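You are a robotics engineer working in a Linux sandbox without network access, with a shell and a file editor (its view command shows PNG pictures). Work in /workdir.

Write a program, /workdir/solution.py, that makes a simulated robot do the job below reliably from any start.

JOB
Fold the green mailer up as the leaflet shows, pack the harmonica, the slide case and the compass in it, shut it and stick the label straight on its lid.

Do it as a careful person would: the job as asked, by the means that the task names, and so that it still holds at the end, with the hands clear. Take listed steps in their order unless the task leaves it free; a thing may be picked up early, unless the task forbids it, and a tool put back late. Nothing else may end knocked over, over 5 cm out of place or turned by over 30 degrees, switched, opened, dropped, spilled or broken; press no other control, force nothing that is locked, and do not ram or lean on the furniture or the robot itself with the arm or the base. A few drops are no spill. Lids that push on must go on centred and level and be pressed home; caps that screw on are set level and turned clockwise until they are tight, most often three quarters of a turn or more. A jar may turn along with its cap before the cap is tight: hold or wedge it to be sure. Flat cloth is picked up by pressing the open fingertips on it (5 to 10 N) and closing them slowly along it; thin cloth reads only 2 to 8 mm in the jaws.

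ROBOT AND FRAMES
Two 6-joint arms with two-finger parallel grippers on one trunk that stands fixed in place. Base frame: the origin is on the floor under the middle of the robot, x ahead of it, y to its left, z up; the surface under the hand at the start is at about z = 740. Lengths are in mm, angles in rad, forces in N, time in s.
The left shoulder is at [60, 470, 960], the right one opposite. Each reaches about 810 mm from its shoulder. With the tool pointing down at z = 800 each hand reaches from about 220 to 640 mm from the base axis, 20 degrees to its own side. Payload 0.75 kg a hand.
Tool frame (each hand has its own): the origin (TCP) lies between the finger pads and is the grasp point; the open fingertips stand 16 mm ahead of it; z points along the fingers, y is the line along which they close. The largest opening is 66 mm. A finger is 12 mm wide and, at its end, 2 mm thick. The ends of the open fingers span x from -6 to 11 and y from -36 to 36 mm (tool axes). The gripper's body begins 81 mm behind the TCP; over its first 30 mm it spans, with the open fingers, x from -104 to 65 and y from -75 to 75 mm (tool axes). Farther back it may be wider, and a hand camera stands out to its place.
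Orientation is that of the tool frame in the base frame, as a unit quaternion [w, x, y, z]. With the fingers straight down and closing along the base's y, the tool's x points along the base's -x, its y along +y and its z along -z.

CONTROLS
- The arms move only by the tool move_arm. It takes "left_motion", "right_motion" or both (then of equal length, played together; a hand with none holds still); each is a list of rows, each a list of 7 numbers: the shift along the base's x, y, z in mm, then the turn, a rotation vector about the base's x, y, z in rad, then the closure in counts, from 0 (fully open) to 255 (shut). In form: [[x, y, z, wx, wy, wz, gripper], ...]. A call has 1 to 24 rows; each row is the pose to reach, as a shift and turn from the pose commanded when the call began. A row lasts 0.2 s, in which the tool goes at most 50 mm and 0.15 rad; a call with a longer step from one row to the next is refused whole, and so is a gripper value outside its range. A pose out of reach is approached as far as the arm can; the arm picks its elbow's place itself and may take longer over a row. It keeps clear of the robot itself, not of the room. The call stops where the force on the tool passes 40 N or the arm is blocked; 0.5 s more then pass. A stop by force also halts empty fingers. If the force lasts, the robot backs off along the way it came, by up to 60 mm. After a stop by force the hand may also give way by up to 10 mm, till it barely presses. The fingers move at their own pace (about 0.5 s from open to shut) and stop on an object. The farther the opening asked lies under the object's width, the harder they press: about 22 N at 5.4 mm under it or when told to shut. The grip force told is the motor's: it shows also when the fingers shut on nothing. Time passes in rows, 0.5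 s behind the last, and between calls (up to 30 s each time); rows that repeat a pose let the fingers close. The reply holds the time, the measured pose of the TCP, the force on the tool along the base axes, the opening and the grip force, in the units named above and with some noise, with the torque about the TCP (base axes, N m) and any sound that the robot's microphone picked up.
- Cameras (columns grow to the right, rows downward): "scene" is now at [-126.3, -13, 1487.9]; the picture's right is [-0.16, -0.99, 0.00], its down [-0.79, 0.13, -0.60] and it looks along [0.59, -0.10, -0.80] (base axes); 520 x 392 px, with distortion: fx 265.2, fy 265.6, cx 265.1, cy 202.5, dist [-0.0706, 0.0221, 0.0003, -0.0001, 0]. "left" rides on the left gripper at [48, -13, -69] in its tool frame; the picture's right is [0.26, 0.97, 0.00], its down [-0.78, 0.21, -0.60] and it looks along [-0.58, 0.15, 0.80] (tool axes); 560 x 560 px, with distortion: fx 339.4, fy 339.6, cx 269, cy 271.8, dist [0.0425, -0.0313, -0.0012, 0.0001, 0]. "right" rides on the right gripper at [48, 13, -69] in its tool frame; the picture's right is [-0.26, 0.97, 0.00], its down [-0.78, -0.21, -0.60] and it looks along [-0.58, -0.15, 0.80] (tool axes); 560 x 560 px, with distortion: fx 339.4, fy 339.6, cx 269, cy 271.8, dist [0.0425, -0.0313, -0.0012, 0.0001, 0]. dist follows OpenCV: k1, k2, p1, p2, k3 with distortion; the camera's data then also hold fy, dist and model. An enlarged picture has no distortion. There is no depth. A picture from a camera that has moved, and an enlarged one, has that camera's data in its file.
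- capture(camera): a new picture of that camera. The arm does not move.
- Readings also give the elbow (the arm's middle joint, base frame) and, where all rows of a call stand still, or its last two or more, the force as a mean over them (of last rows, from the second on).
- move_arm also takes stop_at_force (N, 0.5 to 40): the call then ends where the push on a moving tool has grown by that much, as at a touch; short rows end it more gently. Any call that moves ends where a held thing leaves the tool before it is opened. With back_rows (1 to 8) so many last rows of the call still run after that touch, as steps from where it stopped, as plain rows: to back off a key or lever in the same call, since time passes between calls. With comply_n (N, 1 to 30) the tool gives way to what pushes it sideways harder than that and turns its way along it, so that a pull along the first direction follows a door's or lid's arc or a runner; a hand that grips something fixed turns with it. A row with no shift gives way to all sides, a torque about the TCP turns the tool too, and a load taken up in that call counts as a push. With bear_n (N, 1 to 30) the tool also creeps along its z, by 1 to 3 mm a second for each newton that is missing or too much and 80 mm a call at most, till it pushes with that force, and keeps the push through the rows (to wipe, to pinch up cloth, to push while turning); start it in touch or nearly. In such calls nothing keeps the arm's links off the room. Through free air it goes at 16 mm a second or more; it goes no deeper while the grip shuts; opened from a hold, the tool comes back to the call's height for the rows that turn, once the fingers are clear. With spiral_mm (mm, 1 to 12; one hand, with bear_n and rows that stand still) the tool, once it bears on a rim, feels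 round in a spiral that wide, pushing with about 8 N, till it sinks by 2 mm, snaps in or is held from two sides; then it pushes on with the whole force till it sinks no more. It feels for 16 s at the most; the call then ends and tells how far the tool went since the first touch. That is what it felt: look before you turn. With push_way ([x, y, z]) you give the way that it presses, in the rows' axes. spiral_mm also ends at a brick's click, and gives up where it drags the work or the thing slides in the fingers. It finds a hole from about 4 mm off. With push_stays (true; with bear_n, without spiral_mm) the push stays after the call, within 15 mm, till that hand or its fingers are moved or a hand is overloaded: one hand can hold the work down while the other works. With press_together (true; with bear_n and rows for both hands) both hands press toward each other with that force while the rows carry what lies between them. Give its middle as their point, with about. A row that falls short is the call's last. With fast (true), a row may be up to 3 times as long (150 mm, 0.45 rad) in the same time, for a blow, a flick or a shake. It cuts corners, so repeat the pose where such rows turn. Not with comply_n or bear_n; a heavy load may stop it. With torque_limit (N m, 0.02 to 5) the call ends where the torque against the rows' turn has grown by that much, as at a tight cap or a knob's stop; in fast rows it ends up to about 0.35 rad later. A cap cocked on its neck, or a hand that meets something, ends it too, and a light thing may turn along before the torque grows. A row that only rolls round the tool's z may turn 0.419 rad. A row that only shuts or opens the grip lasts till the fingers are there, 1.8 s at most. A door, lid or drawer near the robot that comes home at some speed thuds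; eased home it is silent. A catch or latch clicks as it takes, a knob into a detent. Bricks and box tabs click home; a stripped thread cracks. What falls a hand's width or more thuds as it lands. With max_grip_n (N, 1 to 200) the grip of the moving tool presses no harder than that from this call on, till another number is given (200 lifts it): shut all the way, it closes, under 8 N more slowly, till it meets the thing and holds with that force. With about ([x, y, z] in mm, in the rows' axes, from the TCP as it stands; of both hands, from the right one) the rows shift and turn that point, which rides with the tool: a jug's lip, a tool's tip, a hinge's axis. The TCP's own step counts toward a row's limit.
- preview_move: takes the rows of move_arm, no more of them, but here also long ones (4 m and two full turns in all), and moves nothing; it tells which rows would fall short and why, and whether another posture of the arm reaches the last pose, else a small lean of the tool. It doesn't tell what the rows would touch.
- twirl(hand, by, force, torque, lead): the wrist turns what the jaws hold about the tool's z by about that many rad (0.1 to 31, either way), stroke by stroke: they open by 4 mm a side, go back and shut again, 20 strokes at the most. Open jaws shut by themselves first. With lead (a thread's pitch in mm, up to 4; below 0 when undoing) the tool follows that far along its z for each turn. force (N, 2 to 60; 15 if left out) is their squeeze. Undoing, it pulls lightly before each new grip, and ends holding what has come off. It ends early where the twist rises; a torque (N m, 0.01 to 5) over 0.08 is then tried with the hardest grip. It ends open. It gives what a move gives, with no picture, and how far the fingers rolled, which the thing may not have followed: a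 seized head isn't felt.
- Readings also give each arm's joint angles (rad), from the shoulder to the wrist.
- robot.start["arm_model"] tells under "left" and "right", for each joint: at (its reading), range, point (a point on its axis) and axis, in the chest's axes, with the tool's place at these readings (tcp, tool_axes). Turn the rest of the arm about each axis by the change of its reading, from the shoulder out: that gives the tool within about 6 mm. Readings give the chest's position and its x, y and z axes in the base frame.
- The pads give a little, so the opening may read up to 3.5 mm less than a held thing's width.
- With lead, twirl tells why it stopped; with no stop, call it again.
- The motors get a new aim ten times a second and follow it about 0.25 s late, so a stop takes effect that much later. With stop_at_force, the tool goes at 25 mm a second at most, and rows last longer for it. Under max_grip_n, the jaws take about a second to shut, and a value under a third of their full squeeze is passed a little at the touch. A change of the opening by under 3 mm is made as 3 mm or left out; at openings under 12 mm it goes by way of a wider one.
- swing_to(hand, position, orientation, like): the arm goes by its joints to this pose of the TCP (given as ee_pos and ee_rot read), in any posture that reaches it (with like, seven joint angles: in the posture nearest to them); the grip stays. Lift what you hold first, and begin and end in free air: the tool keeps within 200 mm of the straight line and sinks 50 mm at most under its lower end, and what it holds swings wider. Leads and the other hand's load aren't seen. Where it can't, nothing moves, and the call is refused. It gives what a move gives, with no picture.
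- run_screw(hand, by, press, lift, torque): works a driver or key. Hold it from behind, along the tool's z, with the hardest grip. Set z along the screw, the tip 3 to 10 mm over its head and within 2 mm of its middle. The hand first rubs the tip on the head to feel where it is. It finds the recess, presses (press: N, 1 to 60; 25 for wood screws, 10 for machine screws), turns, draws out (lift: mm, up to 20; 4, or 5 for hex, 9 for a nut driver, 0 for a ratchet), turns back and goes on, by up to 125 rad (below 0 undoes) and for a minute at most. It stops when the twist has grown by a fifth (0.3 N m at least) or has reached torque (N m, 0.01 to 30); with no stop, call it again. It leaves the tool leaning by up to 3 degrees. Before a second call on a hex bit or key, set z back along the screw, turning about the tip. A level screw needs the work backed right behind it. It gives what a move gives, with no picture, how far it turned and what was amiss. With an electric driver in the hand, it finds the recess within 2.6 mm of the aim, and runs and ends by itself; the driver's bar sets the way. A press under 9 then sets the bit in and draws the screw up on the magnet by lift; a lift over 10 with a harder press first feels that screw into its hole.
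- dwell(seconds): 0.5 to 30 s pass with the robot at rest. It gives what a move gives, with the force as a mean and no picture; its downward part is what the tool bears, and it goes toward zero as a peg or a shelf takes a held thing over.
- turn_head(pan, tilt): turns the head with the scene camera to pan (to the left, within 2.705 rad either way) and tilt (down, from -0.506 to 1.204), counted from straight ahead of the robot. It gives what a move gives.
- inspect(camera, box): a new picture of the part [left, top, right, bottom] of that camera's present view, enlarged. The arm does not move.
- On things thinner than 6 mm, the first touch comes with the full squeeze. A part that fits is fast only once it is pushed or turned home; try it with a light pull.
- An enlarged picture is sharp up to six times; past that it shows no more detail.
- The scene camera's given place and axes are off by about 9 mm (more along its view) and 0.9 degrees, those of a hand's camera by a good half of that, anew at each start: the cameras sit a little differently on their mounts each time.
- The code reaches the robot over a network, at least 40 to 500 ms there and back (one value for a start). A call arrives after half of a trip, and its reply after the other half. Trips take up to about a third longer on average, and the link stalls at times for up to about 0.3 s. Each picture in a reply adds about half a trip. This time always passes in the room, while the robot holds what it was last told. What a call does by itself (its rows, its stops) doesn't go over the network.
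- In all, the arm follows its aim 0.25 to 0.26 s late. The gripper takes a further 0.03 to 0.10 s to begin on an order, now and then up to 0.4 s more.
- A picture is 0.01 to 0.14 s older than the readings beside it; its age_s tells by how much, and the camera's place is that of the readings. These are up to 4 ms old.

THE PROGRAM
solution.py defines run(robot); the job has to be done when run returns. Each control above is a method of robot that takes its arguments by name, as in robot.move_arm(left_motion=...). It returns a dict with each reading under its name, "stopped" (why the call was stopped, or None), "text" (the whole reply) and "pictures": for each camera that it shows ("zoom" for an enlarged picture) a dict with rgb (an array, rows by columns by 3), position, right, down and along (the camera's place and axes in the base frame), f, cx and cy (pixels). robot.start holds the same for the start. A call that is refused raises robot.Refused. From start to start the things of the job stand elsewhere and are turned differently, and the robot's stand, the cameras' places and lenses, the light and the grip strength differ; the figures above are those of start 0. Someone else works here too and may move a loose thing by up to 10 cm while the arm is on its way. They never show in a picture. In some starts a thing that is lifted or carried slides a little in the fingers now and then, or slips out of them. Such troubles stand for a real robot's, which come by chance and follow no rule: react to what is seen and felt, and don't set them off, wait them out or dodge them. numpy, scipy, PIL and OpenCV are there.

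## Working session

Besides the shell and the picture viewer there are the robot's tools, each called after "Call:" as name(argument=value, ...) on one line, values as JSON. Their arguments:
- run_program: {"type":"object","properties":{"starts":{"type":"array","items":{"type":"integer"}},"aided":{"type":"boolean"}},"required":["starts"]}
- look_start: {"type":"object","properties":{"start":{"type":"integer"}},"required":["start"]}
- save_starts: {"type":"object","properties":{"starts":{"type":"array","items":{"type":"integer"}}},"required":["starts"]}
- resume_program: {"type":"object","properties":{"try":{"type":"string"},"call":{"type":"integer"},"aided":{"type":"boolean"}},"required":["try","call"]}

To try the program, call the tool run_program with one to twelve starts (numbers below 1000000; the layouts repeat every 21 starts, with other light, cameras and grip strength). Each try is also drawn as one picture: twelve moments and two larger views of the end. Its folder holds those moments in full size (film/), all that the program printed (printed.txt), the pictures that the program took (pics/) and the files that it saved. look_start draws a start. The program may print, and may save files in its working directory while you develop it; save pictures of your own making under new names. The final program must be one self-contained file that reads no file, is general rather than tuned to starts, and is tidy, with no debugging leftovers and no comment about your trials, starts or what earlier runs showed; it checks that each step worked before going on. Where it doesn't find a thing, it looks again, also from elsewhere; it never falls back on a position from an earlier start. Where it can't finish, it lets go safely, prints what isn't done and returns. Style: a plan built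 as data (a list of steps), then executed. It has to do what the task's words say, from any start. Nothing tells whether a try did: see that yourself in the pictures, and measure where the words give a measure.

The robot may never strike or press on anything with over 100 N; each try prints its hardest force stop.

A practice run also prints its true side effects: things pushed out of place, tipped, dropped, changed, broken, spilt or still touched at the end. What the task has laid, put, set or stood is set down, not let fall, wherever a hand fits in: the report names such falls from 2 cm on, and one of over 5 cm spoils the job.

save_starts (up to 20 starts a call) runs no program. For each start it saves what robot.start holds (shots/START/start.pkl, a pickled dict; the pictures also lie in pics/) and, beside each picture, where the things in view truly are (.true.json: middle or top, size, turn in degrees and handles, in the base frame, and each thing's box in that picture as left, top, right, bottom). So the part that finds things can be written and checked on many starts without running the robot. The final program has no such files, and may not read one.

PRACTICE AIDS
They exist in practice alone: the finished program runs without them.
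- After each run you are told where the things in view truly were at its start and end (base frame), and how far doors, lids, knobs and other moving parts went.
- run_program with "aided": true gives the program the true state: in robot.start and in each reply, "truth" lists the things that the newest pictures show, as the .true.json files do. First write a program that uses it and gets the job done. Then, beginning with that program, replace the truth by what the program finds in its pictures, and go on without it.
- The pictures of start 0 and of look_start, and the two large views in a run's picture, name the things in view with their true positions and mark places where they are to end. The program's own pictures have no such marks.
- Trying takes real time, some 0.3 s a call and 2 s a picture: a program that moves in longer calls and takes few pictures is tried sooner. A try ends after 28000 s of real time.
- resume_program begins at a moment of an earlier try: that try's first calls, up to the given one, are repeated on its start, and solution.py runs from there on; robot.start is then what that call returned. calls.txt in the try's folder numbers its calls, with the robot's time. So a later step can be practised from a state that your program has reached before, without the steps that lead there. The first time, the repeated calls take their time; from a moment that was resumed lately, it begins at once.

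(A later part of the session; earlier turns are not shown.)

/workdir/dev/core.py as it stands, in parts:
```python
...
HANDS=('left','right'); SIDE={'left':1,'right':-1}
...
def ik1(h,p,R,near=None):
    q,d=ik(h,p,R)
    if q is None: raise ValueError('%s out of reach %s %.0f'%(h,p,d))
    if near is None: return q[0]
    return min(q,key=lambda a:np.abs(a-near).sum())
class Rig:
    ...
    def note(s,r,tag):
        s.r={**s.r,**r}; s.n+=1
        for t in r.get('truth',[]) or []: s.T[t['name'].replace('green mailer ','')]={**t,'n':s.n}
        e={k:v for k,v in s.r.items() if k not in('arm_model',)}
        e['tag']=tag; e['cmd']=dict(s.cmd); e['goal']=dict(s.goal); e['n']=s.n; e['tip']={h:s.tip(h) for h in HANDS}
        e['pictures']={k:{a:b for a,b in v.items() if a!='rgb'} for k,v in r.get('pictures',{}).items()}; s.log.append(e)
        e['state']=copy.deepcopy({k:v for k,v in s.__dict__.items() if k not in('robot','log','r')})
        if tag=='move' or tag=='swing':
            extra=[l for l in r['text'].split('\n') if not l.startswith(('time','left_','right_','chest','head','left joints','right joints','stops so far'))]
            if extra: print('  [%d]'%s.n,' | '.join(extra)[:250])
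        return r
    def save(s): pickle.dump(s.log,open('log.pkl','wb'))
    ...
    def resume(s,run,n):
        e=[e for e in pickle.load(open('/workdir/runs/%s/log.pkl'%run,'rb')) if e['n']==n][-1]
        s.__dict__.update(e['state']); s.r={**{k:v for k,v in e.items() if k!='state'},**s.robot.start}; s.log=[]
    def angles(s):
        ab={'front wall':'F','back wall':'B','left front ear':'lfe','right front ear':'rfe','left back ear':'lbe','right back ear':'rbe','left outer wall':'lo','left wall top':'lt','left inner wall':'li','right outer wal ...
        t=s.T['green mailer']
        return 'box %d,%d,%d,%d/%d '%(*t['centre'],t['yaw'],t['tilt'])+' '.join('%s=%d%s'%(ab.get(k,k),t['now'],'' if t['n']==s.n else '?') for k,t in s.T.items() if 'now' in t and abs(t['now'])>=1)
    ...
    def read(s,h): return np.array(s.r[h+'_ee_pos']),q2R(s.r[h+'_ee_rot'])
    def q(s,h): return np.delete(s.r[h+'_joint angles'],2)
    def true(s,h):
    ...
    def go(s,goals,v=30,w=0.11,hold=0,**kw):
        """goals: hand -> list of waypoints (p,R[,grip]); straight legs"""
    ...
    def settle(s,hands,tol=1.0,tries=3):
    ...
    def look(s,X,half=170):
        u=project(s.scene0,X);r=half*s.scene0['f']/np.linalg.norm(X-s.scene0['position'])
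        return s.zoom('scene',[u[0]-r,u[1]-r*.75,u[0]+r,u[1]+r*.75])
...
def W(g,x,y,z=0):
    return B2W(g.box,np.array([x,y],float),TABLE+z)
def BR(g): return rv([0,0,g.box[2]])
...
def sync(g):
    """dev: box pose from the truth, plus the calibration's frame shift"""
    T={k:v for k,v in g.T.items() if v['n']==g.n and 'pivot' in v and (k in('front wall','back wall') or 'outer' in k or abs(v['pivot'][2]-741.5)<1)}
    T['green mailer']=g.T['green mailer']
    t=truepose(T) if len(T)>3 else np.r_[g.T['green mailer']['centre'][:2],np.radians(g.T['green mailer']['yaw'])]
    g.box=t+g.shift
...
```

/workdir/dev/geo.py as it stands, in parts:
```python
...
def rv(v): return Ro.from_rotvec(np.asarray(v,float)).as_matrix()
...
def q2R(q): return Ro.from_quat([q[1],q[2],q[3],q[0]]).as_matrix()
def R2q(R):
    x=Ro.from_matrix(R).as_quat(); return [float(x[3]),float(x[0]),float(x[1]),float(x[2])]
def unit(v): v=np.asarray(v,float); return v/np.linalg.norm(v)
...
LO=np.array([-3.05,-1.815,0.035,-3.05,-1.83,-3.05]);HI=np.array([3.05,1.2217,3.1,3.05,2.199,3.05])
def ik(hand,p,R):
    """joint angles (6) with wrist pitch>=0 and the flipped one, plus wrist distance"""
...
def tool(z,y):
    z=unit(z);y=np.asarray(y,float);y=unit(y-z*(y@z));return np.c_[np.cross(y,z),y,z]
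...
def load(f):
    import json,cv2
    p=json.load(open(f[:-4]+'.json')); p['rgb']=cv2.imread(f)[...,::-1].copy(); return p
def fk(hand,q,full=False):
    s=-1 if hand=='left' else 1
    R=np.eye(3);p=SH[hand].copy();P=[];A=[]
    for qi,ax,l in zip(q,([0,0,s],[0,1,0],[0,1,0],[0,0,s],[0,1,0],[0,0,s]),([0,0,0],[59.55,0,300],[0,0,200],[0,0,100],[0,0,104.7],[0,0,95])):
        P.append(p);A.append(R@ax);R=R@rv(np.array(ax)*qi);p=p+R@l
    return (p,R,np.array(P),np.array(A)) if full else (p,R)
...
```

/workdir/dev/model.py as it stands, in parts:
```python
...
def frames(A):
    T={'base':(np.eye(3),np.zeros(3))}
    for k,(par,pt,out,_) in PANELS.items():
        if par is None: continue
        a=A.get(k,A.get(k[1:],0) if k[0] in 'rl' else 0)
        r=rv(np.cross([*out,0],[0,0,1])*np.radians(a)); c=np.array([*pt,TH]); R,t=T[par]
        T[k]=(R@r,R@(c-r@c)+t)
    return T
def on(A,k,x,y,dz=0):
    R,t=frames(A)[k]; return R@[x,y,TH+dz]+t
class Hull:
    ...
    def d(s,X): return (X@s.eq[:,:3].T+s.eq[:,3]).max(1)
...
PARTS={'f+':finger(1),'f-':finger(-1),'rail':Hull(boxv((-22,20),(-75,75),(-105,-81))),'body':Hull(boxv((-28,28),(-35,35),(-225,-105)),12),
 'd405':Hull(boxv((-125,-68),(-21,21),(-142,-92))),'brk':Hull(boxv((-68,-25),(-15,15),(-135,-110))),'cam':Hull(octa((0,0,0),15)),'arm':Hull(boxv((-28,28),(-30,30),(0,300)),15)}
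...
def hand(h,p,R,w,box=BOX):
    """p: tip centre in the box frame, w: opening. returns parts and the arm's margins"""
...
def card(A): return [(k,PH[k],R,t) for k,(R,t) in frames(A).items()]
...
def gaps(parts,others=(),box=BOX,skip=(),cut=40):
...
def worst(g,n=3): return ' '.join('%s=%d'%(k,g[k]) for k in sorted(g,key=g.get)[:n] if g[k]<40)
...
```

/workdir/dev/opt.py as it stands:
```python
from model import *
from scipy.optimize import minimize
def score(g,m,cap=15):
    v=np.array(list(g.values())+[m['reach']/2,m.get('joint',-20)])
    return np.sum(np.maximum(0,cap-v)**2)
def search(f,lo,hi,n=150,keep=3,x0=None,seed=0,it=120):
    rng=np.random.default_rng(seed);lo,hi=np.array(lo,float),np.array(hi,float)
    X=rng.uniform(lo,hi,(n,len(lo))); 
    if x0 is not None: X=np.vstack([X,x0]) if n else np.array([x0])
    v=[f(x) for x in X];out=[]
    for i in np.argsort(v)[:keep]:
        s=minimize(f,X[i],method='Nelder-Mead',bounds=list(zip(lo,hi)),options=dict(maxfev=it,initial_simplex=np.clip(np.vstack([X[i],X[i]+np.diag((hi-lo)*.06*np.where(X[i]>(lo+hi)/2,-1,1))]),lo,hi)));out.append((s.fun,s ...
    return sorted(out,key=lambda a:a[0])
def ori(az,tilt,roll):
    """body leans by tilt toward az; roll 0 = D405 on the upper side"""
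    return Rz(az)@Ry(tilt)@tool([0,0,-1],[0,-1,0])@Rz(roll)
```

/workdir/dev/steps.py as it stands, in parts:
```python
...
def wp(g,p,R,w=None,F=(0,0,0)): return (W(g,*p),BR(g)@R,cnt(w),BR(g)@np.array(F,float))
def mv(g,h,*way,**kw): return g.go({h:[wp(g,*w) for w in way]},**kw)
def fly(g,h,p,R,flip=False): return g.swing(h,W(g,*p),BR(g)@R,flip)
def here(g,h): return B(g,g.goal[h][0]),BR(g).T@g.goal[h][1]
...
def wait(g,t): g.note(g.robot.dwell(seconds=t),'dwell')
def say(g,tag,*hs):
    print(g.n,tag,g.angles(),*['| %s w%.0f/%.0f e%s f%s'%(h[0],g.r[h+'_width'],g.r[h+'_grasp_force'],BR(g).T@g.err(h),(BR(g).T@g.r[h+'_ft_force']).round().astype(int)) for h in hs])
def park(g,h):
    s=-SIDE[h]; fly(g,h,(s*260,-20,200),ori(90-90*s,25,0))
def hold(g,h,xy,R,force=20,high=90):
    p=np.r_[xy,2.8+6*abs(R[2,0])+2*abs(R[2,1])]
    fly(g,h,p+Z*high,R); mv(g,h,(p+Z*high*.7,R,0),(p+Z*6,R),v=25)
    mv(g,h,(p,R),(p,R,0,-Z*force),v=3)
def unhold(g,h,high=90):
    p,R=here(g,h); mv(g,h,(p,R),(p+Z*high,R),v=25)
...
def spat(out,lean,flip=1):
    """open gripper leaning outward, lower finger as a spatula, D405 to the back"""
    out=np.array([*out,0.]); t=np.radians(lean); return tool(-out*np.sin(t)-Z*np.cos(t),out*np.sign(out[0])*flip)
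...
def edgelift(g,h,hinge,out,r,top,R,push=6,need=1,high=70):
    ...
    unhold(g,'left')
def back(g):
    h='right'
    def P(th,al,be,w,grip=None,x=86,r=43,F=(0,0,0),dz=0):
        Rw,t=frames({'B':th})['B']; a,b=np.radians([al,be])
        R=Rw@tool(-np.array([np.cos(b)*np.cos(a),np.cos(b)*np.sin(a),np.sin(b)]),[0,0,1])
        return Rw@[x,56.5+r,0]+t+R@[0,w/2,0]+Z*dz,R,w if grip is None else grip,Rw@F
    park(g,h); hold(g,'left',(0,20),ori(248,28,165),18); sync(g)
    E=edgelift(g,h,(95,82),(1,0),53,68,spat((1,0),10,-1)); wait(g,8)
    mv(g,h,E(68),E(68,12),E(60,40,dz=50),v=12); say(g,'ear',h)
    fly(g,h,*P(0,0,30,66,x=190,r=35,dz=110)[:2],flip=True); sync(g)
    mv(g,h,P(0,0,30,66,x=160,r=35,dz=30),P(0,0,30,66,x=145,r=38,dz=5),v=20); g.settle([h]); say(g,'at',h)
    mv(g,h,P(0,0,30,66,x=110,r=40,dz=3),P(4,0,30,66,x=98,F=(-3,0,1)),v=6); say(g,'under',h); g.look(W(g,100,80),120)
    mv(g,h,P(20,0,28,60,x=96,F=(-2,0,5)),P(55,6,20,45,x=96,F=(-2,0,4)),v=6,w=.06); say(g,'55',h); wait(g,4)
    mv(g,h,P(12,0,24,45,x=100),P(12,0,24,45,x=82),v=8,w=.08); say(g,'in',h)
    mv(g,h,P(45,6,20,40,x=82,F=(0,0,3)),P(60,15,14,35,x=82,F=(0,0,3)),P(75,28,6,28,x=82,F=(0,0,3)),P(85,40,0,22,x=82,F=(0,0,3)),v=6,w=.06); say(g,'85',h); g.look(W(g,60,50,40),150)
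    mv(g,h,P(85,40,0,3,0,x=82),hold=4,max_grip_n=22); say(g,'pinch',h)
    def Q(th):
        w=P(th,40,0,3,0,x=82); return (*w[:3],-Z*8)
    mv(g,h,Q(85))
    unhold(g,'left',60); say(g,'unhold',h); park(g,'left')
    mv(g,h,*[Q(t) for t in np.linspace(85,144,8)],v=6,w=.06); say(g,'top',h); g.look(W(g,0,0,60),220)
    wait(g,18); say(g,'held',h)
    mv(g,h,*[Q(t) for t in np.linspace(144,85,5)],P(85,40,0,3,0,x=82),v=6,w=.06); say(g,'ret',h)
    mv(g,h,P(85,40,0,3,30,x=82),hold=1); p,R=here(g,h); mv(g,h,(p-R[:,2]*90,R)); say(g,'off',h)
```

```bash
cd /workdir/dev; cat > t1.py <<'E'
from opt import *
np.set_printoptions(precision=0,suppress=True)
box=(360,0,-np.pi/2)
def evh(x):
    parts,m=hand('left',[*x[3:],5],ori(*x[:3]),0,box); g={}
    for th in (45,98):
        for k,v in gaps(parts,card({'B':th,'F':85}),box,skip=('f+/base','f-/base')).items(): g[k]=min(v,g.get(k,99))
    return g,m
for s,x in search(lambda x:score(*evh(x),cap=16),(220,20,120,-20,5),(275,45,220,20,25),n=100,keep=3,it=90):
    g,m=evh(x); print(x,int(s),m.get('q'),int(m['reach']),worst(g,4))
for th,X,o in ((45,112,(14,84,90)),(55,105,(20,82,90)),(70,95,(26,79,90)),(90,85,(30,75,90)),(115,70,(42,60,90)),(144,55,(45,46,80))):
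    R=ori(*o); A={'B':th,'rbe':35,'F':84}; p=on(A,'B',X,56.5+135,-4)
    parts,m=hand('right',p,R,0,box); g=gaps(parts,card(A),box,skip=('f+/L','f-/L','f+/rw','f-/rw'))
    print(th,np.degrees(np.arcsin(R[:,2]@frames(A)['B'][0][:,2])).round(),m['q'],int(m['reach']),worst(g,3))
E
time python t1.py
```

```text
[275.  23. 156.  -8.  15.] 53 [ 64.  51.  72. -28.  52. -71.] 71 l:f-/F=9 l:cam/L=12 l:rail/F=14 l:rail/L=15
[270.  31. 180.   9.  22.] 70 [ 66.  52.  72. -38.  49. -90.] 72 l:cam/L=9 l:d405/robot=11 l:rail/F=14 l:f-/F=15
[269.  33. 179.  20.  25.] 71 [ 67.  54.  69. -40.  50. -88.] 63 l:cam/L=9 l:d405/robot=12 l:rail/F=12 l:rail/rfe=13
45 6.0 [ 16.  63.  65.  87.  84. -38.] 54 r:f+/T=27 r:f-/T=28 r:rail/table=29
55 11.0 [ 18.  62.  63.  82.  87. -35.] 50 r:f+/T=24 r:f-/T=27
70 20.0 [ 20.  57.  66.  78.  89. -34.] 57 r:f+/T=19 r:f-/T=24
90 29.0 [ 24.  50.  76.  74.  86. -36.] 84 r:f+/T=20 r:f-/T=27 r:cam/rw=31
115 47.0 [ 31.  44.  79.  59.  82. -33.] 90 r:f+/T=13 r:f-/T=24 r:cam/rw=30
144 59.0 [ 40.  39.  88.  51.  68. -41.] 120 r:f+/F=17 r:f-/F=17 r:f+/T=19
real	0m2.744s
user	0m2.896s
sys	0m0.044s
```

```bash
cd /workdir; python - <<'E'
s=open('dev/steps.py').read()
s=s[:s.index('def back(g):')]
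s+='''def back(g):
    h='right'
    def P(th,al,be,w,grip=None,x=86,r=43,F=(0,0,0),dz=0):
        Rw,t=frames({'B':th})['B']; a,b=np.radians([al,be])
        R=Rw@tool(-np.array([np.cos(b)*np.cos(a),np.cos(b)*np.sin(a),np.sin(b)]),[0,0,1])
        return Rw@[x,56.5+r,0]+t+R@[0,w/2,0]+Z*dz,R,w if grip is None else grip,Rw@F
    park(g,h); hold(g,'left',(0,20),ori(258,28,170),18); sync(g)
    E=edgelift(g,h,(95,82),(1,0),53,62,spat((1,0),10,-1)); wait(g,6)
    mv(g,h,E(62),E(62,12),E(60,40,dz=50),v=12); say(g,'ear',h)
    fly(g,h,*P(0,0,30,66,x=170,r=35,dz=70)[:2]); sync(g)
    mv(g,h,P(0,0,30,66,x=160,r=35,dz=30),P(0,0,30,66,x=145,r=38,dz=5),v=20); g.settle([h])
    mv(g,h,P(0,0,30,66,x=110,r=40,dz=3),P(4,0,30,66,x=98,F=(-3,0,1)),v=6); say(g,'under',h)
    mv(g,h,P(20,0,28,60,x=96,F=(-2,0,5)),P(50,6,20,45,x=96,F=(-2,0,5)),v=6,w=.06); say(g,'50',h)
    mv(g,h,P(75,20,8,35,x=96,F=(-2,0,5)),P(96,28,4,30,x=96,F=(-2,0,5)),v=6,w=.06); say(g,'96',h); wait(g,12); say(g,'held',h)
    mv(g,h,P(75,20,8,35,x=96),P(42,8,20,45,x=98),P(40,8,20,45,x=175),v=10); say(g,'off',h)
    unhold(g,'left',70)
    back2(g)
def back2(g):
    h='right'; sync(g)
    K=np.array([(40,114,13,85,90),(55,105,20,82,90),(70,95,26,79,90),(90,85,30,75,90),(115,70,42,60,90),(150,55,45,44,80)],float)
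    def P(th,F=0,dx=0):
        X,*o=[np.interp(th,K[:,0],K[:,i]) for i in range(1,5)]; Rw,_=frames({'B':th})['B']
        return on({'B':th},'B',X+dx,191,-4),ori(*o),0,Rw@[0,0,F]
    hold(g,'left',(-125,-22),ori(170,46,100),18)
    fly(g,h,*P(40,dx=80)[:2]); mv(g,h,P(40,dx=60),P(40),v=20); say(g,'behind',h)
    mv(g,h,*[P(t,1) for t in np.linspace(40,150,12)],v=14); say(g,'top',h); g.look(W(g,0,0,60),220); wait(g,18); say(g,'held',h)
    mv(g,h,*[P(t) for t in np.linspace(150,68,8)],P(66,dx=90),v=16); say(g,'off',h)
    unhold(g,'left')
'''
open('dev/steps.py','w').write(s)
E
```

```text
(no output)
```

Call:
resume_program(try="021_start11", call=99, aided=true)

```text
start 11: the program crashed; ended at 451 s after 29 calls; force stops 0; side effects: ml box left side is still touched; picture: runs/029_start11/film.png
truly, at the start (base frame, mm): green mailer middle [356.0, -4.0, 741.0], turned -90.0 degrees; harmonica middle [379.0, -297.0, 757.0], turned 5.0 degrees; green mailer inside top [360.0, -4.0, 743.0], turned -90.0 degrees; slide case middle [365.0, -468.0, 756.0], turned 6.0 degrees; compass middle [402.0, -382.0, 756.0], turned -18.0 degrees; label middle [367.0, 372.0, 815.0], turned -97.0 degrees; green mailer front wall middle [271.0, -4.0, 741.0], turned to 0.0 degrees (shut 90.0, open 0.0); green mailer left front ear middle [272.0, 116.0, 741.0], turned to -0.0 degrees (shut 90.0, open 0.0); green mailer left outer wall middle [357.0, 123.0, 741.0], turned to -0.0 degrees (shut 90.0, open 0.0); green mailer right front ear middle [271.0, -123.0, 741.0], turned to -0.0 degrees (shut 90.0, open 0.0); green mailer back wall middle [442.0, -5.0, 741.0], turned to -0.0 degrees (shut 90.0, open 0.0); green mailer right outer wall middle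 [355.0, -132.0, 741.0], turned to -0.0 degrees (shut 90.0, open 0.0); green mailer left wall top middle [357.0, 156.0, 741.0], turned to 0.0 degrees (shut 90.0, open 0.0); green mailer left back ear middle [441.0, 115.0, 741.0], turned to 0.0 degrees (shut 90.0, open 0.0); green mailer right wall top middle [355.0, -164.0, 741.0], turned to 0.0 degrees (shut 90.0, open 0.0); green mailer left inner wall middle [357.0, 187.0, 741.0], turned to 0.0 degrees (shut 90.0, open 0.0)
truly, at the end (base frame, mm): green mailer middle [428.0, 8.0, 742.0], turned -88.0 degrees; harmonica middle [379.0, -297.0, 757.0], turned 5.0 degrees; green mailer inside top [432.0, 8.0, 743.0], turned -88.0 degrees; slide case middle [365.0, -468.0, 756.0], turned 6.0 degrees; compass middle [402.0, -382.0, 756.0], turned -18.0 degrees; label middle [367.0, 372.0, 815.0], turned -97.0 degrees; green mailer left outer wall middle [423.0, 136.0, 741.0], turned to -0.0 degrees (shut 90.0, open 0.0); green mailer left wall top middle [422.0, 168.0, 741.0], turned to 0.1 degrees (shut 90.0, open 0.0); green mailer left front ear middle [361.0, 125.0, 769.0], turned to -7.2 degrees (shut 90.0, open 0.0); green mailer left inner wall middle [420.0, 200.0, 742.0], turned to -0.1 degrees (shut 90.0, open 0.0); green mailer right back ear middle [497.0, -105.0, 771.0], turned to 32.5 degrees (shut 90.0, open 0.0); green mailer right inner wall middle [435.0, -183.0, 742.0], turned to -0.0 degrees (shut 90.0, open 0.0); green mailer right wall top middle [434.0, -151.0, 742.0], turned to 0.1 degrees (shut 90.0, open 0.0); green mailer right lid wing middle [563.0, -95.0, 828.0], turned to 0.0 degrees (shut 90.0, open 0.0); green mailer left back ear middle [498.0, 131.0, 763.0], turned to 0.1 degrees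 (shut 90.0, open 0.0); green mailer right outer wall middle [433.0, -119.0, 742.0], turned to 0.0 degrees (shut 90.0, open 0.0)
truly, parts that move: green mailer front wall turns from 90 (shut) to 0 (open) degrees: 0 at the start, 0 to 144 on the way, 84.4 at the end; green mailer left front ear turns from 90 (shut) to 0 (open) degrees: -0 at the start, -20 to -0 on the way, -7.2 at the end; green mailer left outer wall turns from 90 (shut) to 0 (open) degrees: -0 at the start, -0 to 0.2 on the way, -0 at the end; green mailer right front ear turns from 90 (shut) to 0 (open) degrees: -0 at the start, -20 to -0 on the way, -7.2 at the end; green mailer back wall turns from 90 (shut) to 0 (open) degrees: -0 at the start, -0 to 94 on the way, 49.6 at the end; green mailer right outer wall turns from 90 (shut) to 0 (open) degrees: -0 at the start, -0 to 0.2 on the way, 0 at the end; green mailer left wall top turns from 90 (shut) to 0 (open) degrees: 0 at the start, 0 to 0.1 on the way, 0.1 at the end; green mailer left back ear turns from 90 (shut) to 0 (open) degrees: 0 at the start, 0 to 0.1 on the way, 0.1 at the end
111 edge box 431,6,741,-88/0 F=84 lfe=-7 rfe=-7 | r w66/0 e[-1.5 -1.9 -0.5] f[ 16 -10   7]
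112 lift box 430,7,741,-87/0 F=84 lfe=-7 rfe=-7 | r w66/0 e[ 0.8 -1.5 -3.2] f[ 13 -11   7]
114 ear box 430,7,741,-87/0 F=84 lfe=-7 rfe=-7 | r w66/0 e[-0.4  2.3  0.7] f[ 0 -1 -4]
120 under box 430,7,741,-87/0 F=84 lfe=-7 rfe=-7 B=2 | r w66/0 e[-0.8 -3.2 -0.7] f[ 1  7 -6]
121 50 box 429,8,741,-87/0 F=84 lfe=-7? rfe=-7 B=44 | r w46/3 e[ 0.4 -1.6 -4.9] f[ 0  8 -2]
122 96 box 429,8,741,-87/0 F=84 lfe=-7? rfe=-7 B=94 | r w32/4 e[ 1.2 -1.1 -4.4] f[ 3 12 -6]
123 held box 428,8,741,-88/0 F=84 lfe=-7? rfe=-7 B=94 | r w31/3 e[ 1.6 -2.9 -4.1] f[ 3  8 -5]
124 off box 428,8,741,-88/0 F=84 lfe=-7 rfe=-7? B=49 | r w45/0 e[ 0.9 -2.  -1.9] f[-1  7 -5]
Traceback (most recent call last):
  File "solution.py", line 6, in run
    g.F['right']=np.zeros(3); shift(g,'right',Z*60); unhold(g,'left'); sync(g); back(g); sync(g)
                                                                                ~~~~^^^
  File "/workdir/dev/steps.py", line 64, in back
    back2(g)
    ~~~~~^^^
  File "/workdir/dev/steps.py", line 72, in back2
    fly(g,h,*P(40,dx=80)[:2]); mv(g,h,P(40,dx=60),P(40),v=20); say(g,'behind',h)
    ~~~^^^^^^^^^^^^^^^^^^^^^^
  File "/workdir/dev/steps.py", line 8, in fly
    def fly(g,h,p,R,flip=False): return g.swing(h,W(g,*p),BR(g)@R,flip)
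                                        ~~~~~~~^^^^^^^^^^^^^^^^^^^^^^^^
  File "/workdir/dev/core.py", line 67, in swing
    p=np.array(p,float); q=ik(h,p-R@TIP,R)[0][int(flip)]-s.off[h]; d=np.sign(q-s.q(h))
                           ~~~~~~~~~~~~~~~~~~^^^^^^^^^^^
TypeError: 'NoneType' object is not subscriptable
```

```bash
cd /workdir; cat >> dev/steps.py <<'E'
def drag(g,pose,pts=((-125,-10),(125,-10)),force=8):
    Rs=dict(left=ori(180,25,90),right=ori(0,25,-90)); P={h:np.r_[xy,4] for h,xy in zip(HANDS,pts)}
    for h in HANDS: fly(g,h,P[h]+Z*90,Rs[h])
    g.go({h:[wp(g,P[h]+Z*60,Rs[h],0),wp(g,P[h]+Z*6,Rs[h])] for h in HANDS},v=25)
    g.go({h:[wp(g,P[h],Rs[h]),wp(g,P[h],Rs[h],0,-Z*force)] for h in HANDS},v=3)
    a=g.box.copy(); way={h:[] for h in HANDS}; d=np.array(pose)-a; push=BR(g).T@np.r_[unit(d[:2]),0]*force*.35
    for t in np.linspace(0,1,6):
        g.box=a+d*t
        for h in HANDS: way[h].append(wp(g,P[h],Rs[h],0,-Z*force+push))
    g.go(way,v=8)
    g.go({h:[wp(g,P[h],Rs[h]),wp(g,P[h]+Z*90,Rs[h])] for h in HANDS},v=25); sync(g); say(g,'drag')
E
cat > solution.py <<'E'
import sys; sys.path.insert(0,'/workdir/dev')
from steps import *
def run(robot):
    g=Rig(robot); g.resume('029_start11',125)
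    try:
        sync(g); drag(g,(360,0,-np.pi/2)); park(g,'right'); back2(g); sync(g)
    finally: g.save()
E
sed -n 123,128p runs/029_start11/calls.txt
```

```text
123 435.0 s dwell
124 439.5 s move_arm
125 442.1 s move_arm
126 446.4 s swing_to
127 448.2 s move_arm
128 450.7 s move_arm
```

Call:
resume_program(try="029_start11", call=125, aided=true)

```text
start 11: the program crashed; ended at 453 s after 5 calls; force stops 0; side effects: ml box right side is still touched; ml box left side is still touched; picture: runs/030_start11/film.png
truly, at the start (base frame, mm): green mailer middle [356.0, -4.0, 741.0], turned -90.0 degrees; harmonica middle [379.0, -297.0, 757.0], turned 5.0 degrees; green mailer inside top [360.0, -4.0, 743.0], turned -90.0 degrees; slide case middle [365.0, -468.0, 756.0], turned 6.0 degrees; compass middle [402.0, -382.0, 756.0], turned -18.0 degrees; label middle [367.0, 372.0, 815.0], turned -97.0 degrees; green mailer front wall middle [271.0, -4.0, 741.0], turned to 0.0 degrees (shut 90.0, open 0.0); green mailer left front ear middle [272.0, 116.0, 741.0], turned to -0.0 degrees (shut 90.0, open 0.0); green mailer left outer wall middle [357.0, 123.0, 741.0], turned to -0.0 degrees (shut 90.0, open 0.0); green mailer right front ear middle [271.0, -123.0, 741.0], turned to -0.0 degrees (shut 90.0, open 0.0); green mailer back wall middle [442.0, -5.0, 741.0], turned to -0.0 degrees (shut 90.0, open 0.0); green mailer right outer wall middle [355.0, -132.0, 741.0], turned to -0.0 degrees (shut 90.0, open 0.0); green mailer left wall top middle [357.0, 156.0, 741.0], turned to 0.0 degrees (shut 90.0, open 0.0); green mailer left back ear middle [441.0, 115.0, 741.0], turned to 0.0 degrees (shut 90.0, open 0.0); green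 mailer right wall top middle [355.0, -164.0, 741.0], turned to 0.0 degrees (shut 90.0, open 0.0); green mailer left inner wall middle [357.0, 187.0, 741.0], turned to 0.0 degrees (shut 90.0, open 0.0)
truly, at the end (base frame, mm): green mailer middle [394.0, 5.0, 741.0], turned -87.0 degrees; harmonica middle [379.0, -297.0, 757.0], turned 5.0 degrees; green mailer inside top [398.0, 5.0, 743.0], turned -87.0 degrees; slide case middle [365.0, -468.0, 756.0], turned 6.0 degrees; compass middle [402.0, -382.0, 756.0], turned -18.0 degrees; label middle [367.0, 372.0, 815.0], turned -97.0 degrees; green mailer left outer wall middle [387.0, 132.0, 741.0], turned to -0.0 degrees (shut 90.0, open 0.0); green mailer right outer wall middle [400.0, -123.0, 741.0], turned to -0.0 degrees (shut 90.0, open 0.0); green mailer right wall top middle [402.0, -155.0, 741.0], turned to 0.1 degrees (shut 90.0, open 0.0); green mailer right front ear middle [338.0, -118.0, 769.0], turned to -7.2 degrees (shut 90.0, open 0.0); green mailer left front ear middle [325.0, 121.0, 769.0], turned to -7.2 degrees (shut 90.0, open 0.0); green mailer left inner wall middle [384.0, 196.0, 742.0], turned to -0.0 degrees (shut 90.0, open 0.0); green mailer right inner wall middle [404.0, -187.0, 742.0], turned to -0.0 degrees (shut 90.0, open 0.0); green mailer right back ear middle [465.0, -108.0, 771.0], turned to 32.4 degrees (shut 90.0, open 0.0); green mailer left back ear middle [463.0, 128.0, 762.0], turned to 0.1 degrees (shut 90.0, open 0.0); green mailer front wall middle [334.0, 2.0, 770.0], turned to 84.3 degrees (shut 90.0, open 0.0)
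truly, parts that move: green mailer front wall turns from 90 (shut) to 0 (open) degrees: 0 at the start, 0 to 84.5 on the way, 84.3 at the end; green mailer left front ear turns from 90 (shut) to 0 (open) degrees: -0 at the start, -7.2 to -0 on the way, -7.2 at the end; green mailer left outer wall turns from 90 (shut) to 0 (open) degrees: -0 at the start, -0 to 0.1 on the way, -0 at the end; green mailer right front ear turns from 90 (shut) to 0 (open) degrees: -0 at the start, -7.2 to -0 on the way, -7.2 at the end; green mailer back wall turns from 90 (shut) to 0 (open) degrees: -0 at the start, -0 to 94 on the way, 49.6 at the end; green mailer right outer wall turns from 90 (shut) to 0 (open) degrees: -0 at the start, -0 to 0.2 on the way, -0 at the end; green mailer left wall top turns from 90 (shut) to 0 (open) degrees: 0 at the start, 0 to 0.1 on the way, 0.1 at the end; green mailer left back ear turns from 90 (shut) to 0 (open) degrees: 0 at the start, 0 to 0.1 on the way, 0.1 at the end
  [130] right hand out of reach, approached as far as the arm can: row 7 (row 7: joint 6 at its end (1 is at the shoulder); short by 8.0 mm and 0.017 rad)
Traceback (most recent call last):
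  File "solution.py", line 6, in run
    sync(g); drag(g,(360,0,-np.pi/2)); park(g,'right'); back2(g); sync(g)
             ~~~~^^^^^^^^^^^^^^^^^^^^
  File "/workdir/dev/steps.py", line 85, in drag
    g.go(way,v=8)
    ~~~~^^^^^^^^^
  File "/workdir/dev/core.py", line 120, in go
    return s.follow(P,**kw)
           ~~~~~~~~^^^^^^^^
  File "/workdir/dev/core.py", line 107, in follow
    return s.send(C,**kw)
           ~~~~~~^^^^^^^^
  File "/workdir/dev/core.py", line 92, in send
    if short and 'short by 0.' not in r['text']: raise RuntimeError('short')
                                                 ^^^^^^^^^^^^^^^^^^^^^^^^^^^
RuntimeError: short
```

```bash
cd /workdir; cat > dev/dry.py <<'E'
"""dry run of solution.py against a perfect robot: reach, joint ends, keep-out"""
import sys,runpy,pickle,traceback; sys.path.insert(0,'/workdir/dev')
import core,steps,model
from core import *
class Fake:
    class Refused(Exception): pass
    def __init__(s): s.start=pickle.load(open('/workdir/shots/11/start.pkl','rb')); s.start={k:v for k,v in s.start.items() if k not in('truth',)}; s.q=None
    def bind(s,g):
        s.g=g; s.q={h:g.qd[h].copy() for h in HANDS}; s.p={h:g.cmd[h] for h in HANDS}; s.w={h:66. for h in HANDS}; s.worst={}
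    def check(s,h,q):
        m=np.degrees(np.minimum(q-LO,HI-q)); p,R=fk(h,q+s.g.off[h]); ko=99;tb=99
        for k,H in model.PARTS.items():
            if k in('arm','f+','f-'): continue
            X=(H.V+([49,-13*SIDE[h],-78] if k=='cam' else 0))@R.T+p; ko=min(ko,np.maximum(X[:,0]-180,X[:,2]-885).min()); tb=min(tb,X[:,2].min()-740)
        d=ik(h,*fk(h,q))[1]
        for name,v,lim in (('joint%d'%(m.argmin()+1),m.min(),5),('reach',595-d,8),('keepout',ko,4),('table',tb,5)):
            if v<lim:
                fr=[f for f in traceback.extract_stack() if f.filename.endswith(('steps.py','solution.py')) and f.name not in('mv','fly','shift','hold','unhold','park')][-1]
                k='%s:%d %s %s'%(fr.name,fr.lineno,h,name); s.worst[k]=min(v,s.worst.get(k,99))
    def reply(s):
        r={'text':'','stopped':None,'pictures':{}}
        for h in HANDS:
            p,R=fk(h,s.q[h]); r.update({h+'_ee_pos':p,h+'_ee_rot':R2q(R),h+'_joint angles':np.insert(s.q[h],2,0),h+'_width':s.w[h],h+'_grasp_force':0,h+'_ft_force':np.zeros(3)})
        return r
    def move_arm(s,**a):
        for h in HANDS:
            p0,R0=s.p[h]
            for row in a.get(h+'_motion',[]):
                s.p[h]=(p0+row[:3],rv(row[3:6])@R0); q=ik1(h,*s.p[h],s.q[h])
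                if abs(q-s.q[h]).max()>1: print('JUMP',h,np.degrees(s.q[h]),np.degrees(q))
                s.q[h]=q; s.check(h,q); s.w[h]=66*(1-row[6]/255)
        return s.reply()
    def swing_to(s,hand,position,orientation,like):
        s.p[hand]=(np.array(position),q2R(orientation)); s.q[hand]=ik1(hand,*s.p[hand],np.delete(like,2)); s.check(hand,s.q[hand]); return s.reply()
    def dwell(s,seconds): return s.reply()
f=Fake()
for name in('resume','restore'):
    def wrap(fn):
        def w(s,*a): fn(s,*a); f.bind(s); s.r.update(f.reply())
        return w
    setattr(Rig,name,wrap(getattr(Rig,name)))
Rig.save=Rig.look=Rig.cap=Rig.zoom=Rig.settle=lambda *a,**k:None
steps.sync=steps.say=steps.see=steps.peek=lambda *a,**k:None
try: runpy.run_path('/workdir/solution.py')['run'](f)
except Exception: print(''.join(traceback.format_exc().splitlines(True)[-14:]))
for k,v in f.worst.items(): print(k,int(v))
print('dry done')
E
sed -i 's/right=ori(0,25,-90))/right=ori(0,25,90))/; s/left=ori(180,25,90)/left=ori(180,25,-90)/' dev/steps.py; python dev/dry.py
```

```text
  [126] 
  [127] 
  [128] 
  [129] 
  [130] 
  [131] 
  [132] 
  [133] 
  [134] 
  [135] 
  [136] 
  [137] 
  [138] 
  [140] 
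  [141] 
back2:71 left table 4
back2:72 right joint2 4
dry done
```

```bash
cd /workdir; sed -i "s/if extra: print/if any(extra): print/" dev/core.py; sed -i 's/ori(170,46,100)/ori(172,47,20)/' dev/steps.py; python dev/dry.py
```

```text
back2:72 right joint2 4
dry done
```

Call:
resume_program(try="029_start11", call=125, aided=true)

```text
start 11: the program ran to its end; ended at 503 s after 17 calls; force stops 0; side effects: none; picture: runs/031_start11/film.png
truly, at the start (base frame, mm): green mailer middle [356.0, -4.0, 741.0], turned -90.0 degrees; harmonica middle [379.0, -297.0, 757.0], turned 5.0 degrees; green mailer inside top [360.0, -4.0, 743.0], turned -90.0 degrees; slide case middle [365.0, -468.0, 756.0], turned 6.0 degrees; compass middle [402.0, -382.0, 756.0], turned -18.0 degrees; label middle [367.0, 372.0, 815.0], turned -97.0 degrees; green mailer front wall middle [271.0, -4.0, 741.0], turned to 0.0 degrees (shut 90.0, open 0.0); green mailer left front ear middle [272.0, 116.0, 741.0], turned to -0.0 degrees (shut 90.0, open 0.0); green mailer left outer wall middle [357.0, 123.0, 741.0], turned to -0.0 degrees (shut 90.0, open 0.0); green mailer right front ear middle [271.0, -123.0, 741.0], turned to -0.0 degrees (shut 90.0, open 0.0); green mailer back wall middle [442.0, -5.0, 741.0], turned to -0.0 degrees (shut 90.0, open 0.0); green mailer right outer wall middle [355.0, -132.0, 741.0], turned to -0.0 degrees (shut 90.0, open 0.0); green mailer left wall top middle [357.0, 156.0, 741.0], turned to 0.0 degrees (shut 90.0, open 0.0); green mailer left back ear middle [441.0, 115.0, 741.0], turned to 0.0 degrees (shut 90.0, open 0.0); green mailer right wall top middle [355.0, -164.0, 741.0], turned to 0.0 degrees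 (shut 90.0, open 0.0); green mailer left inner wall middle [357.0, 187.0, 741.0], turned to 0.0 degrees (shut 90.0, open 0.0)
truly, at the end (base frame, mm): green mailer middle [367.0, 3.0, 742.0], turned -89.0 degrees; harmonica middle [379.0, -297.0, 757.0], turned 5.0 degrees; green mailer inside top [371.0, 3.0, 743.0], turned -89.0 degrees; slide case middle [365.0, -468.0, 756.0], turned 6.0 degrees; compass middle [402.0, -382.0, 756.0], turned -18.0 degrees; label middle [367.0, 372.0, 815.0], turned -97.0 degrees; green mailer left front ear middle [302.0, 121.0, 769.0], turned to -7.1 degrees (shut 90.0, open 0.0); green mailer left lid wing middle [440.0, 112.0, 847.0], turned to 0.0 degrees (shut 90.0, open 0.0); green mailer right lid wing middle [443.0, -105.0, 847.0], turned to 1.5 degrees (shut 90.0, open 0.0); green mailer left outer wall middle [365.0, 130.0, 741.0], turned to -0.0 degrees (shut 90.0, open 0.0); green mailer left wall top middle [364.0, 162.0, 742.0], turned to 1.3 degrees (shut 90.0, open 0.0); green mailer left inner wall middle [364.0, 194.0, 742.0], turned to -0.0 degrees (shut 90.0, open 0.0); green mailer left back ear middle [435.0, 123.0, 765.0], turned to -1.4 degrees (shut 90.0, open 0.0); green mailer right back ear middle [429.0, -114.0, 771.0], turned to 26.5 degrees (shut 90.0, open 0.0); green mailer front wall middle [307.0, 2.0, 770.0], turned to 84.2 degrees (shut 90.0, open 0.0); green mailer lid middle [442.0, 4.0, 846.0], turned to 38.7 degrees (shut 90.0, open 0.0)
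truly, parts that move: green mailer front wall turns from 90 (shut) to 0 (open) degrees: 0 at the start, 0 to 84.4 on the way, 84.2 at the end; green mailer left front ear turns from 90 (shut) to 0 (open) degrees: -0 at the start, -7.2 to -0 on the way, -7.1 at the end; green mailer left outer wall turns from 90 (shut) to 0 (open) degrees: -0 at the start, -0 to 2.3 on the way, -0 at the end; green mailer right front ear turns from 90 (shut) to 0 (open) degrees: -0 at the start, -7.2 to -0 on the way, -7.1 at the end; green mailer back wall turns from 90 (shut) to 0 (open) degrees: -0 at the start, -0 to 61 on the way, 61 at the end; green mailer right outer wall turns from 90 (shut) to 0 (open) degrees: -0 at the start, -0 to -0 on the way, -0 at the end; green mailer left wall top turns from 90 (shut) to 0 (open) degrees: 0 at the start, 0 to 1.4 on the way, 1.3 at the end; green mailer left back ear turns from 90 (shut) to 0 (open) degrees: 0 at the start, -1.4 to 0.1 on the way, -1.4 at the end
131 drag box 367,3,742,-89/0 F=84? lfe=-7 rfe=-7 B=49? rbe=32
137 behind box 367,3,742,-89/0 F=84 lfe=-7 rfe=-7? B=46 rbe=32 | r w1/0 e[-0.9  0.2 -4.6] f[  3 -10   4]
138 top box 367,3,746,-89/2 F=84 lfe=-7 lo=2 rfe=-7 B=46? lt=1 lbe=-1 L=68 rbe=32? rw=1 | r w1/0 e[1.5 2.6 1.3] f[-4  8 -1]
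140 held box 367,3,745,-89/2 F=84 lfe=-7 lo=1 rfe=-7 B=46? lt=1 lbe=-1 L=67 rbe=32? rw=1 | r w1/0 e[1.1 0.2 2.2] f[-1  2  0]
141 off box 367,3,742,-89/0 F=84 lfe=-7 rfe=-7? B=61 lt=1 lbe=-1 ri=1 L=67? rbe=26 rw=1 | r w1/0 e[-1.1 -0.2 -3.1] f[-2 11 -5]
```

```bash
cd /workdir
python - <<'E'
s=open('dev/steps.py').read()
a=s.index("def back(g):"); b=s.index("def drag(")
s=s[:a]+'''def corner(th,al,be,w,grip=None,x=86,r=43,F=(0,0,0),dz=0,lag=0):
    Rw,t=frames({'B':th})['B']; a,b=np.radians([al,be])
    R=Rx(-lag)@Rw@tool(-np.array([np.cos(b)*np.cos(a),np.cos(b)*np.sin(a),np.sin(b)]),[0,0,1])
    return Rw@[x,56.5+r,1.4 if w<4 else 0]+t+R@[0,w/2,0]+Z*dz,R,w if grip is None else grip,Rw@F
def back(g):
    h='right'; P=corner
    park(g,h); hold(g,'left',(0,20),ori(258,28,170),18); sync(g)
    E=edgelift(g,h,(95,82),(1,0),53,62,spat((1,0),10,-1)); wait(g,6)
    mv(g,h,E(62),E(62,12),E(60,40,dz=50),v=12); say(g,'ear',h)
    fly(g,h,*P(0,0,30,66,x=190,r=35,dz=110)[:2],flip=True); sync(g)
    mv(g,h,P(0,0,30,66,x=160,r=35,dz=30),P(0,0,30,66,x=145,r=38,dz=5),v=20); g.settle([h])
    mv(g,h,P(0,0,30,66,x=110,r=40,dz=3),P(4,0,30,66,x=98,F=(-3,0,1)),v=6); say(g,'under',h)
    mv(g,h,P(20,0,28,60,x=96,F=(-2,0,5)),P(65,10,16,45,x=96,F=(-2,0,5)),v=6,w=.06); say(g,'65',h); wait(g,5)
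    mv(g,h,P(22,0,22,45,x=100),v=8,w=.08)
    back2(g)
def back2(g):
    h='right'; P=corner; X=82
    mv(g,h,P(22,0,22,45,x=X,r=41),v=8,w=.08); say(g,'in',h)
    mv(g,h,P(45,6,20,40,x=X,F=(0,0,2)),P(60,15,14,35,x=X,F=(0,0,2)),P(75,26,6,28,x=X,F=(0,0,3)),P(85,34,0,22,x=X,F=(0,0,3)),v=6,w=.06); say(g,'85',h); g.look(W(g,60,50,40),150)
    def Q(th,D): return (*P(th,34,-6*(th-85)/60,0,0,x=X,lag=max(0,th-125)*.5)[:3],-Z*D)
    mv(g,h,Q(85,0),hold=4,max_grip_n=22); say(g,'pinch',h)
    mv(g,h,Q(85,8))
    unhold(g,'left',70); say(g,'unhold',h); park(g,'left')
    mv(g,h,*[Q(t,np.interp(t,(120,146),(8,13))) for t in np.linspace(85,146,8)],v=6,w=.06); say(g,'top',h); g.look(W(g,0,0,60),220)
    wait(g,20); say(g,'held',h)
    mv(g,h,*[Q(t,5) for t in np.linspace(140,88,5)],Q(87,0),v=6,w=.06); say(g,'ret',h)
    mv(g,h,(*Q(87,0)[:2],30),hold=1); p,R=here(g,h); mv(g,h,(p-R[:,2]*90,R)); say(g,'off',h)
def peek(g,tag=''):
    g.look(W(g,0,10,50),200); print(g.n,tag,g.angles())
'''+s[b:]
open('dev/steps.py','w').write(s)
E
cat > solution.py <<'E'
import sys; sys.path.insert(0,'/workdir/dev')
from steps import *
def run(robot):
    g=Rig(robot); g.resume('031_start11',131)
    try:
        sync(g); park(g,'right'); hold(g,'left',(0,20),ori(258,28,170),18); h='right'
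        fly(g,h,*corner(22,0,22,45,x=200,dz=100)[:2],flip=True); sync(g); mv(g,h,corner(22,0,22,45,x=180,r=41,dz=10),corner(22,0,22,45,x=120,r=41),v=20); g.settle([h])
        back2(g); sync(g); peek(g)
    finally: g.save()
E
python dev/dry.py
```

```text
run:7 right table 1
back2:65 right table 1
back2:71 right table 0
dry done
```

Call:
resume_program(try="031_start11", call=131, aided=true)

```text
start 11: the program ran to its end; ended at 526 s after 23 calls; force stops 0; side effects: none; picture: runs/032_start11/film.png
truly, at the start (base frame, mm): green mailer middle [356.0, -4.0, 741.0], turned -90.0 degrees; harmonica middle [379.0, -297.0, 757.0], turned 5.0 degrees; green mailer inside top [360.0, -4.0, 743.0], turned -90.0 degrees; slide case middle [365.0, -468.0, 756.0], turned 6.0 degrees; compass middle [402.0, -382.0, 756.0], turned -18.0 degrees; label middle [367.0, 372.0, 815.0], turned -97.0 degrees; green mailer front wall middle [271.0, -4.0, 741.0], turned to 0.0 degrees (shut 90.0, open 0.0); green mailer left front ear middle [272.0, 116.0, 741.0], turned to -0.0 degrees (shut 90.0, open 0.0); green mailer left outer wall middle [357.0, 123.0, 741.0], turned to -0.0 degrees (shut 90.0, open 0.0); green mailer right front ear middle [271.0, -123.0, 741.0], turned to -0.0 degrees (shut 90.0, open 0.0); green mailer back wall middle [442.0, -5.0, 741.0], turned to -0.0 degrees (shut 90.0, open 0.0); green mailer right outer wall middle [355.0, -132.0, 741.0], turned to -0.0 degrees (shut 90.0, open 0.0); green mailer left wall top middle [357.0, 156.0, 741.0], turned to 0.0 degrees (shut 90.0, open 0.0); green mailer left back ear middle [441.0, 115.0, 741.0], turned to 0.0 degrees (shut 90.0, open 0.0); green mailer right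 wall top middle [355.0, -164.0, 741.0], turned to 0.0 degrees (shut 90.0, open 0.0); green mailer left inner wall middle [357.0, 187.0, 741.0], turned to 0.0 degrees (shut 90.0, open 0.0)
truly, at the end (base frame, mm): green mailer middle [370.0, 7.0, 742.0], turned -89.0 degrees; harmonica middle [378.0, -297.0, 757.0], turned 5.0 degrees; green mailer inside top [374.0, 7.0, 743.0], turned -89.0 degrees; slide case middle [365.0, -468.0, 756.0], turned 6.0 degrees; compass middle [402.0, -382.0, 756.0], turned -18.0 degrees; label middle [367.0, 372.0, 815.0], turned -97.0 degrees; green mailer right lid wing middle [446.0, -101.0, 854.0], turned to -1.3 degrees (shut 90.0, open 0.0); green mailer right back ear middle [432.0, -113.0, 769.0], turned to -0.1 degrees (shut 90.0, open 0.0); green mailer right wall top middle [372.0, -153.0, 742.0], turned to 0.9 degrees (shut 90.0, open 0.0); green mailer right inner wall middle [372.0, -185.0, 743.0], turned to -0.0 degrees (shut 90.0, open 0.0); green mailer right outer wall middle [372.0, -121.0, 742.0], turned to 0.4 degrees (shut 90.0, open 0.0); green mailer right front ear middle [309.0, -114.0, 769.0], turned to -7.1 degrees (shut 90.0, open 0.0); green mailer lid middle [444.0, 7.0, 853.0], turned to -0.3 degrees (shut 90.0, open 0.0); green mailer back wall middle [431.0, 7.0, 770.0], turned to 81.5 degrees (shut 90.0, open 0.0); green mailer tuck flap middle [456.0, 8.0, 932.0], turned to 0.0 degrees (shut 90.0, open 0.0); green mailer left lid wing middle [443.0, 116.0, 854.0], turned to 0.0 degrees (shut 90.0, open 0.0)
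truly, parts that move: green mailer front wall turns from 90 (shut) to 0 (open) degrees: 0 at the start, 0 to 84.4 on the way, 84 at the end; green mailer left front ear turns from 90 (shut) to 0 (open) degrees: -0 at the start, -7.2 to -0 on the way, -7.2 at the end; green mailer left outer wall turns from 90 (shut) to 0 (open) degrees: -0 at the start, -0 to 0.1 on the way, 0.1 at the end; green mailer right front ear turns from 90 (shut) to 0 (open) degrees: -0 at the start, -7.2 to -0 on the way, -7.1 at the end; green mailer back wall turns from 90 (shut) to 0 (open) degrees: -0 at the start, -0 to 140.2 on the way, 81.5 at the end; green mailer right outer wall turns from 90 (shut) to 0 (open) degrees: -0 at the start, -0 to 0.5 on the way, 0.4 at the end; green mailer left wall top turns from 90 (shut) to 0 (open) degrees: 0 at the start, 0 to 0.1 on the way, 0.1 at the end; green mailer left back ear turns from 90 (shut) to 0 (open) degrees: 0 at the start, 0 to 0.1 on the way, 0 at the end
141 in box 366,4,741,-89/0 F=84 lfe=-7 rfe=-7 B=46 rbe=32 | r w45/0 e[2.4 3.4 2.3] f[11 -7 14]
142 85 box 366,4,741,-89/0 F=84 lfe=-7? rfe=-7 B=85 rbe=32 | r w22/1 e[-0.1 -2.4 -4.4] f[ 0  2 -5]
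144 pinch box 366,4,741,-89/0 F=84 lfe=-7? rfe=-7 B=82 rbe=7 | r w2/25 e[ 1.4 -0.2  0.4] f[ 6 -6  4]
146 unhold box 366,4,742,-89/0 F=84 lfe=-7? rfe=-7 B=82 rbe=7 | r w2/25 e[ 1.4 -0.3  0.3] f[ 0  3 15]
148 top box 364,4,741,-87/0 F=84 lfe=-7? rfe=-7 B=136 rt=1 rbe=-1 | r w3/25 e[0.  3.2 5.4] f[-3  6 15]
150 held box 363,3,741,-87/0 F=84 lfe=-7? rfe=-7 B=140 rt=1 rbe=-10 rw=-3 | r w4/25 e[0.6 0.7 3.5] f[-2  4 17]
151 ret box 369,5,744,-89/2 F=84 lfe=-7? rfe=-7 B=86 rw=-1 | r w2/25 e[-0.1  0.9  3.7] f[ 2 -3 -3]
153 off box 370,7,742,-89/0 F=84? lfe=-7? rfe=-7 B=81 rw=-1 | r w30/0 e[ 1.4 -0.2 -0.8] f[-2  5 -4]
154  box 370,7,742,-89/0 F=84? lfe=-7? rfe=-7 B=81 rw=-1
```

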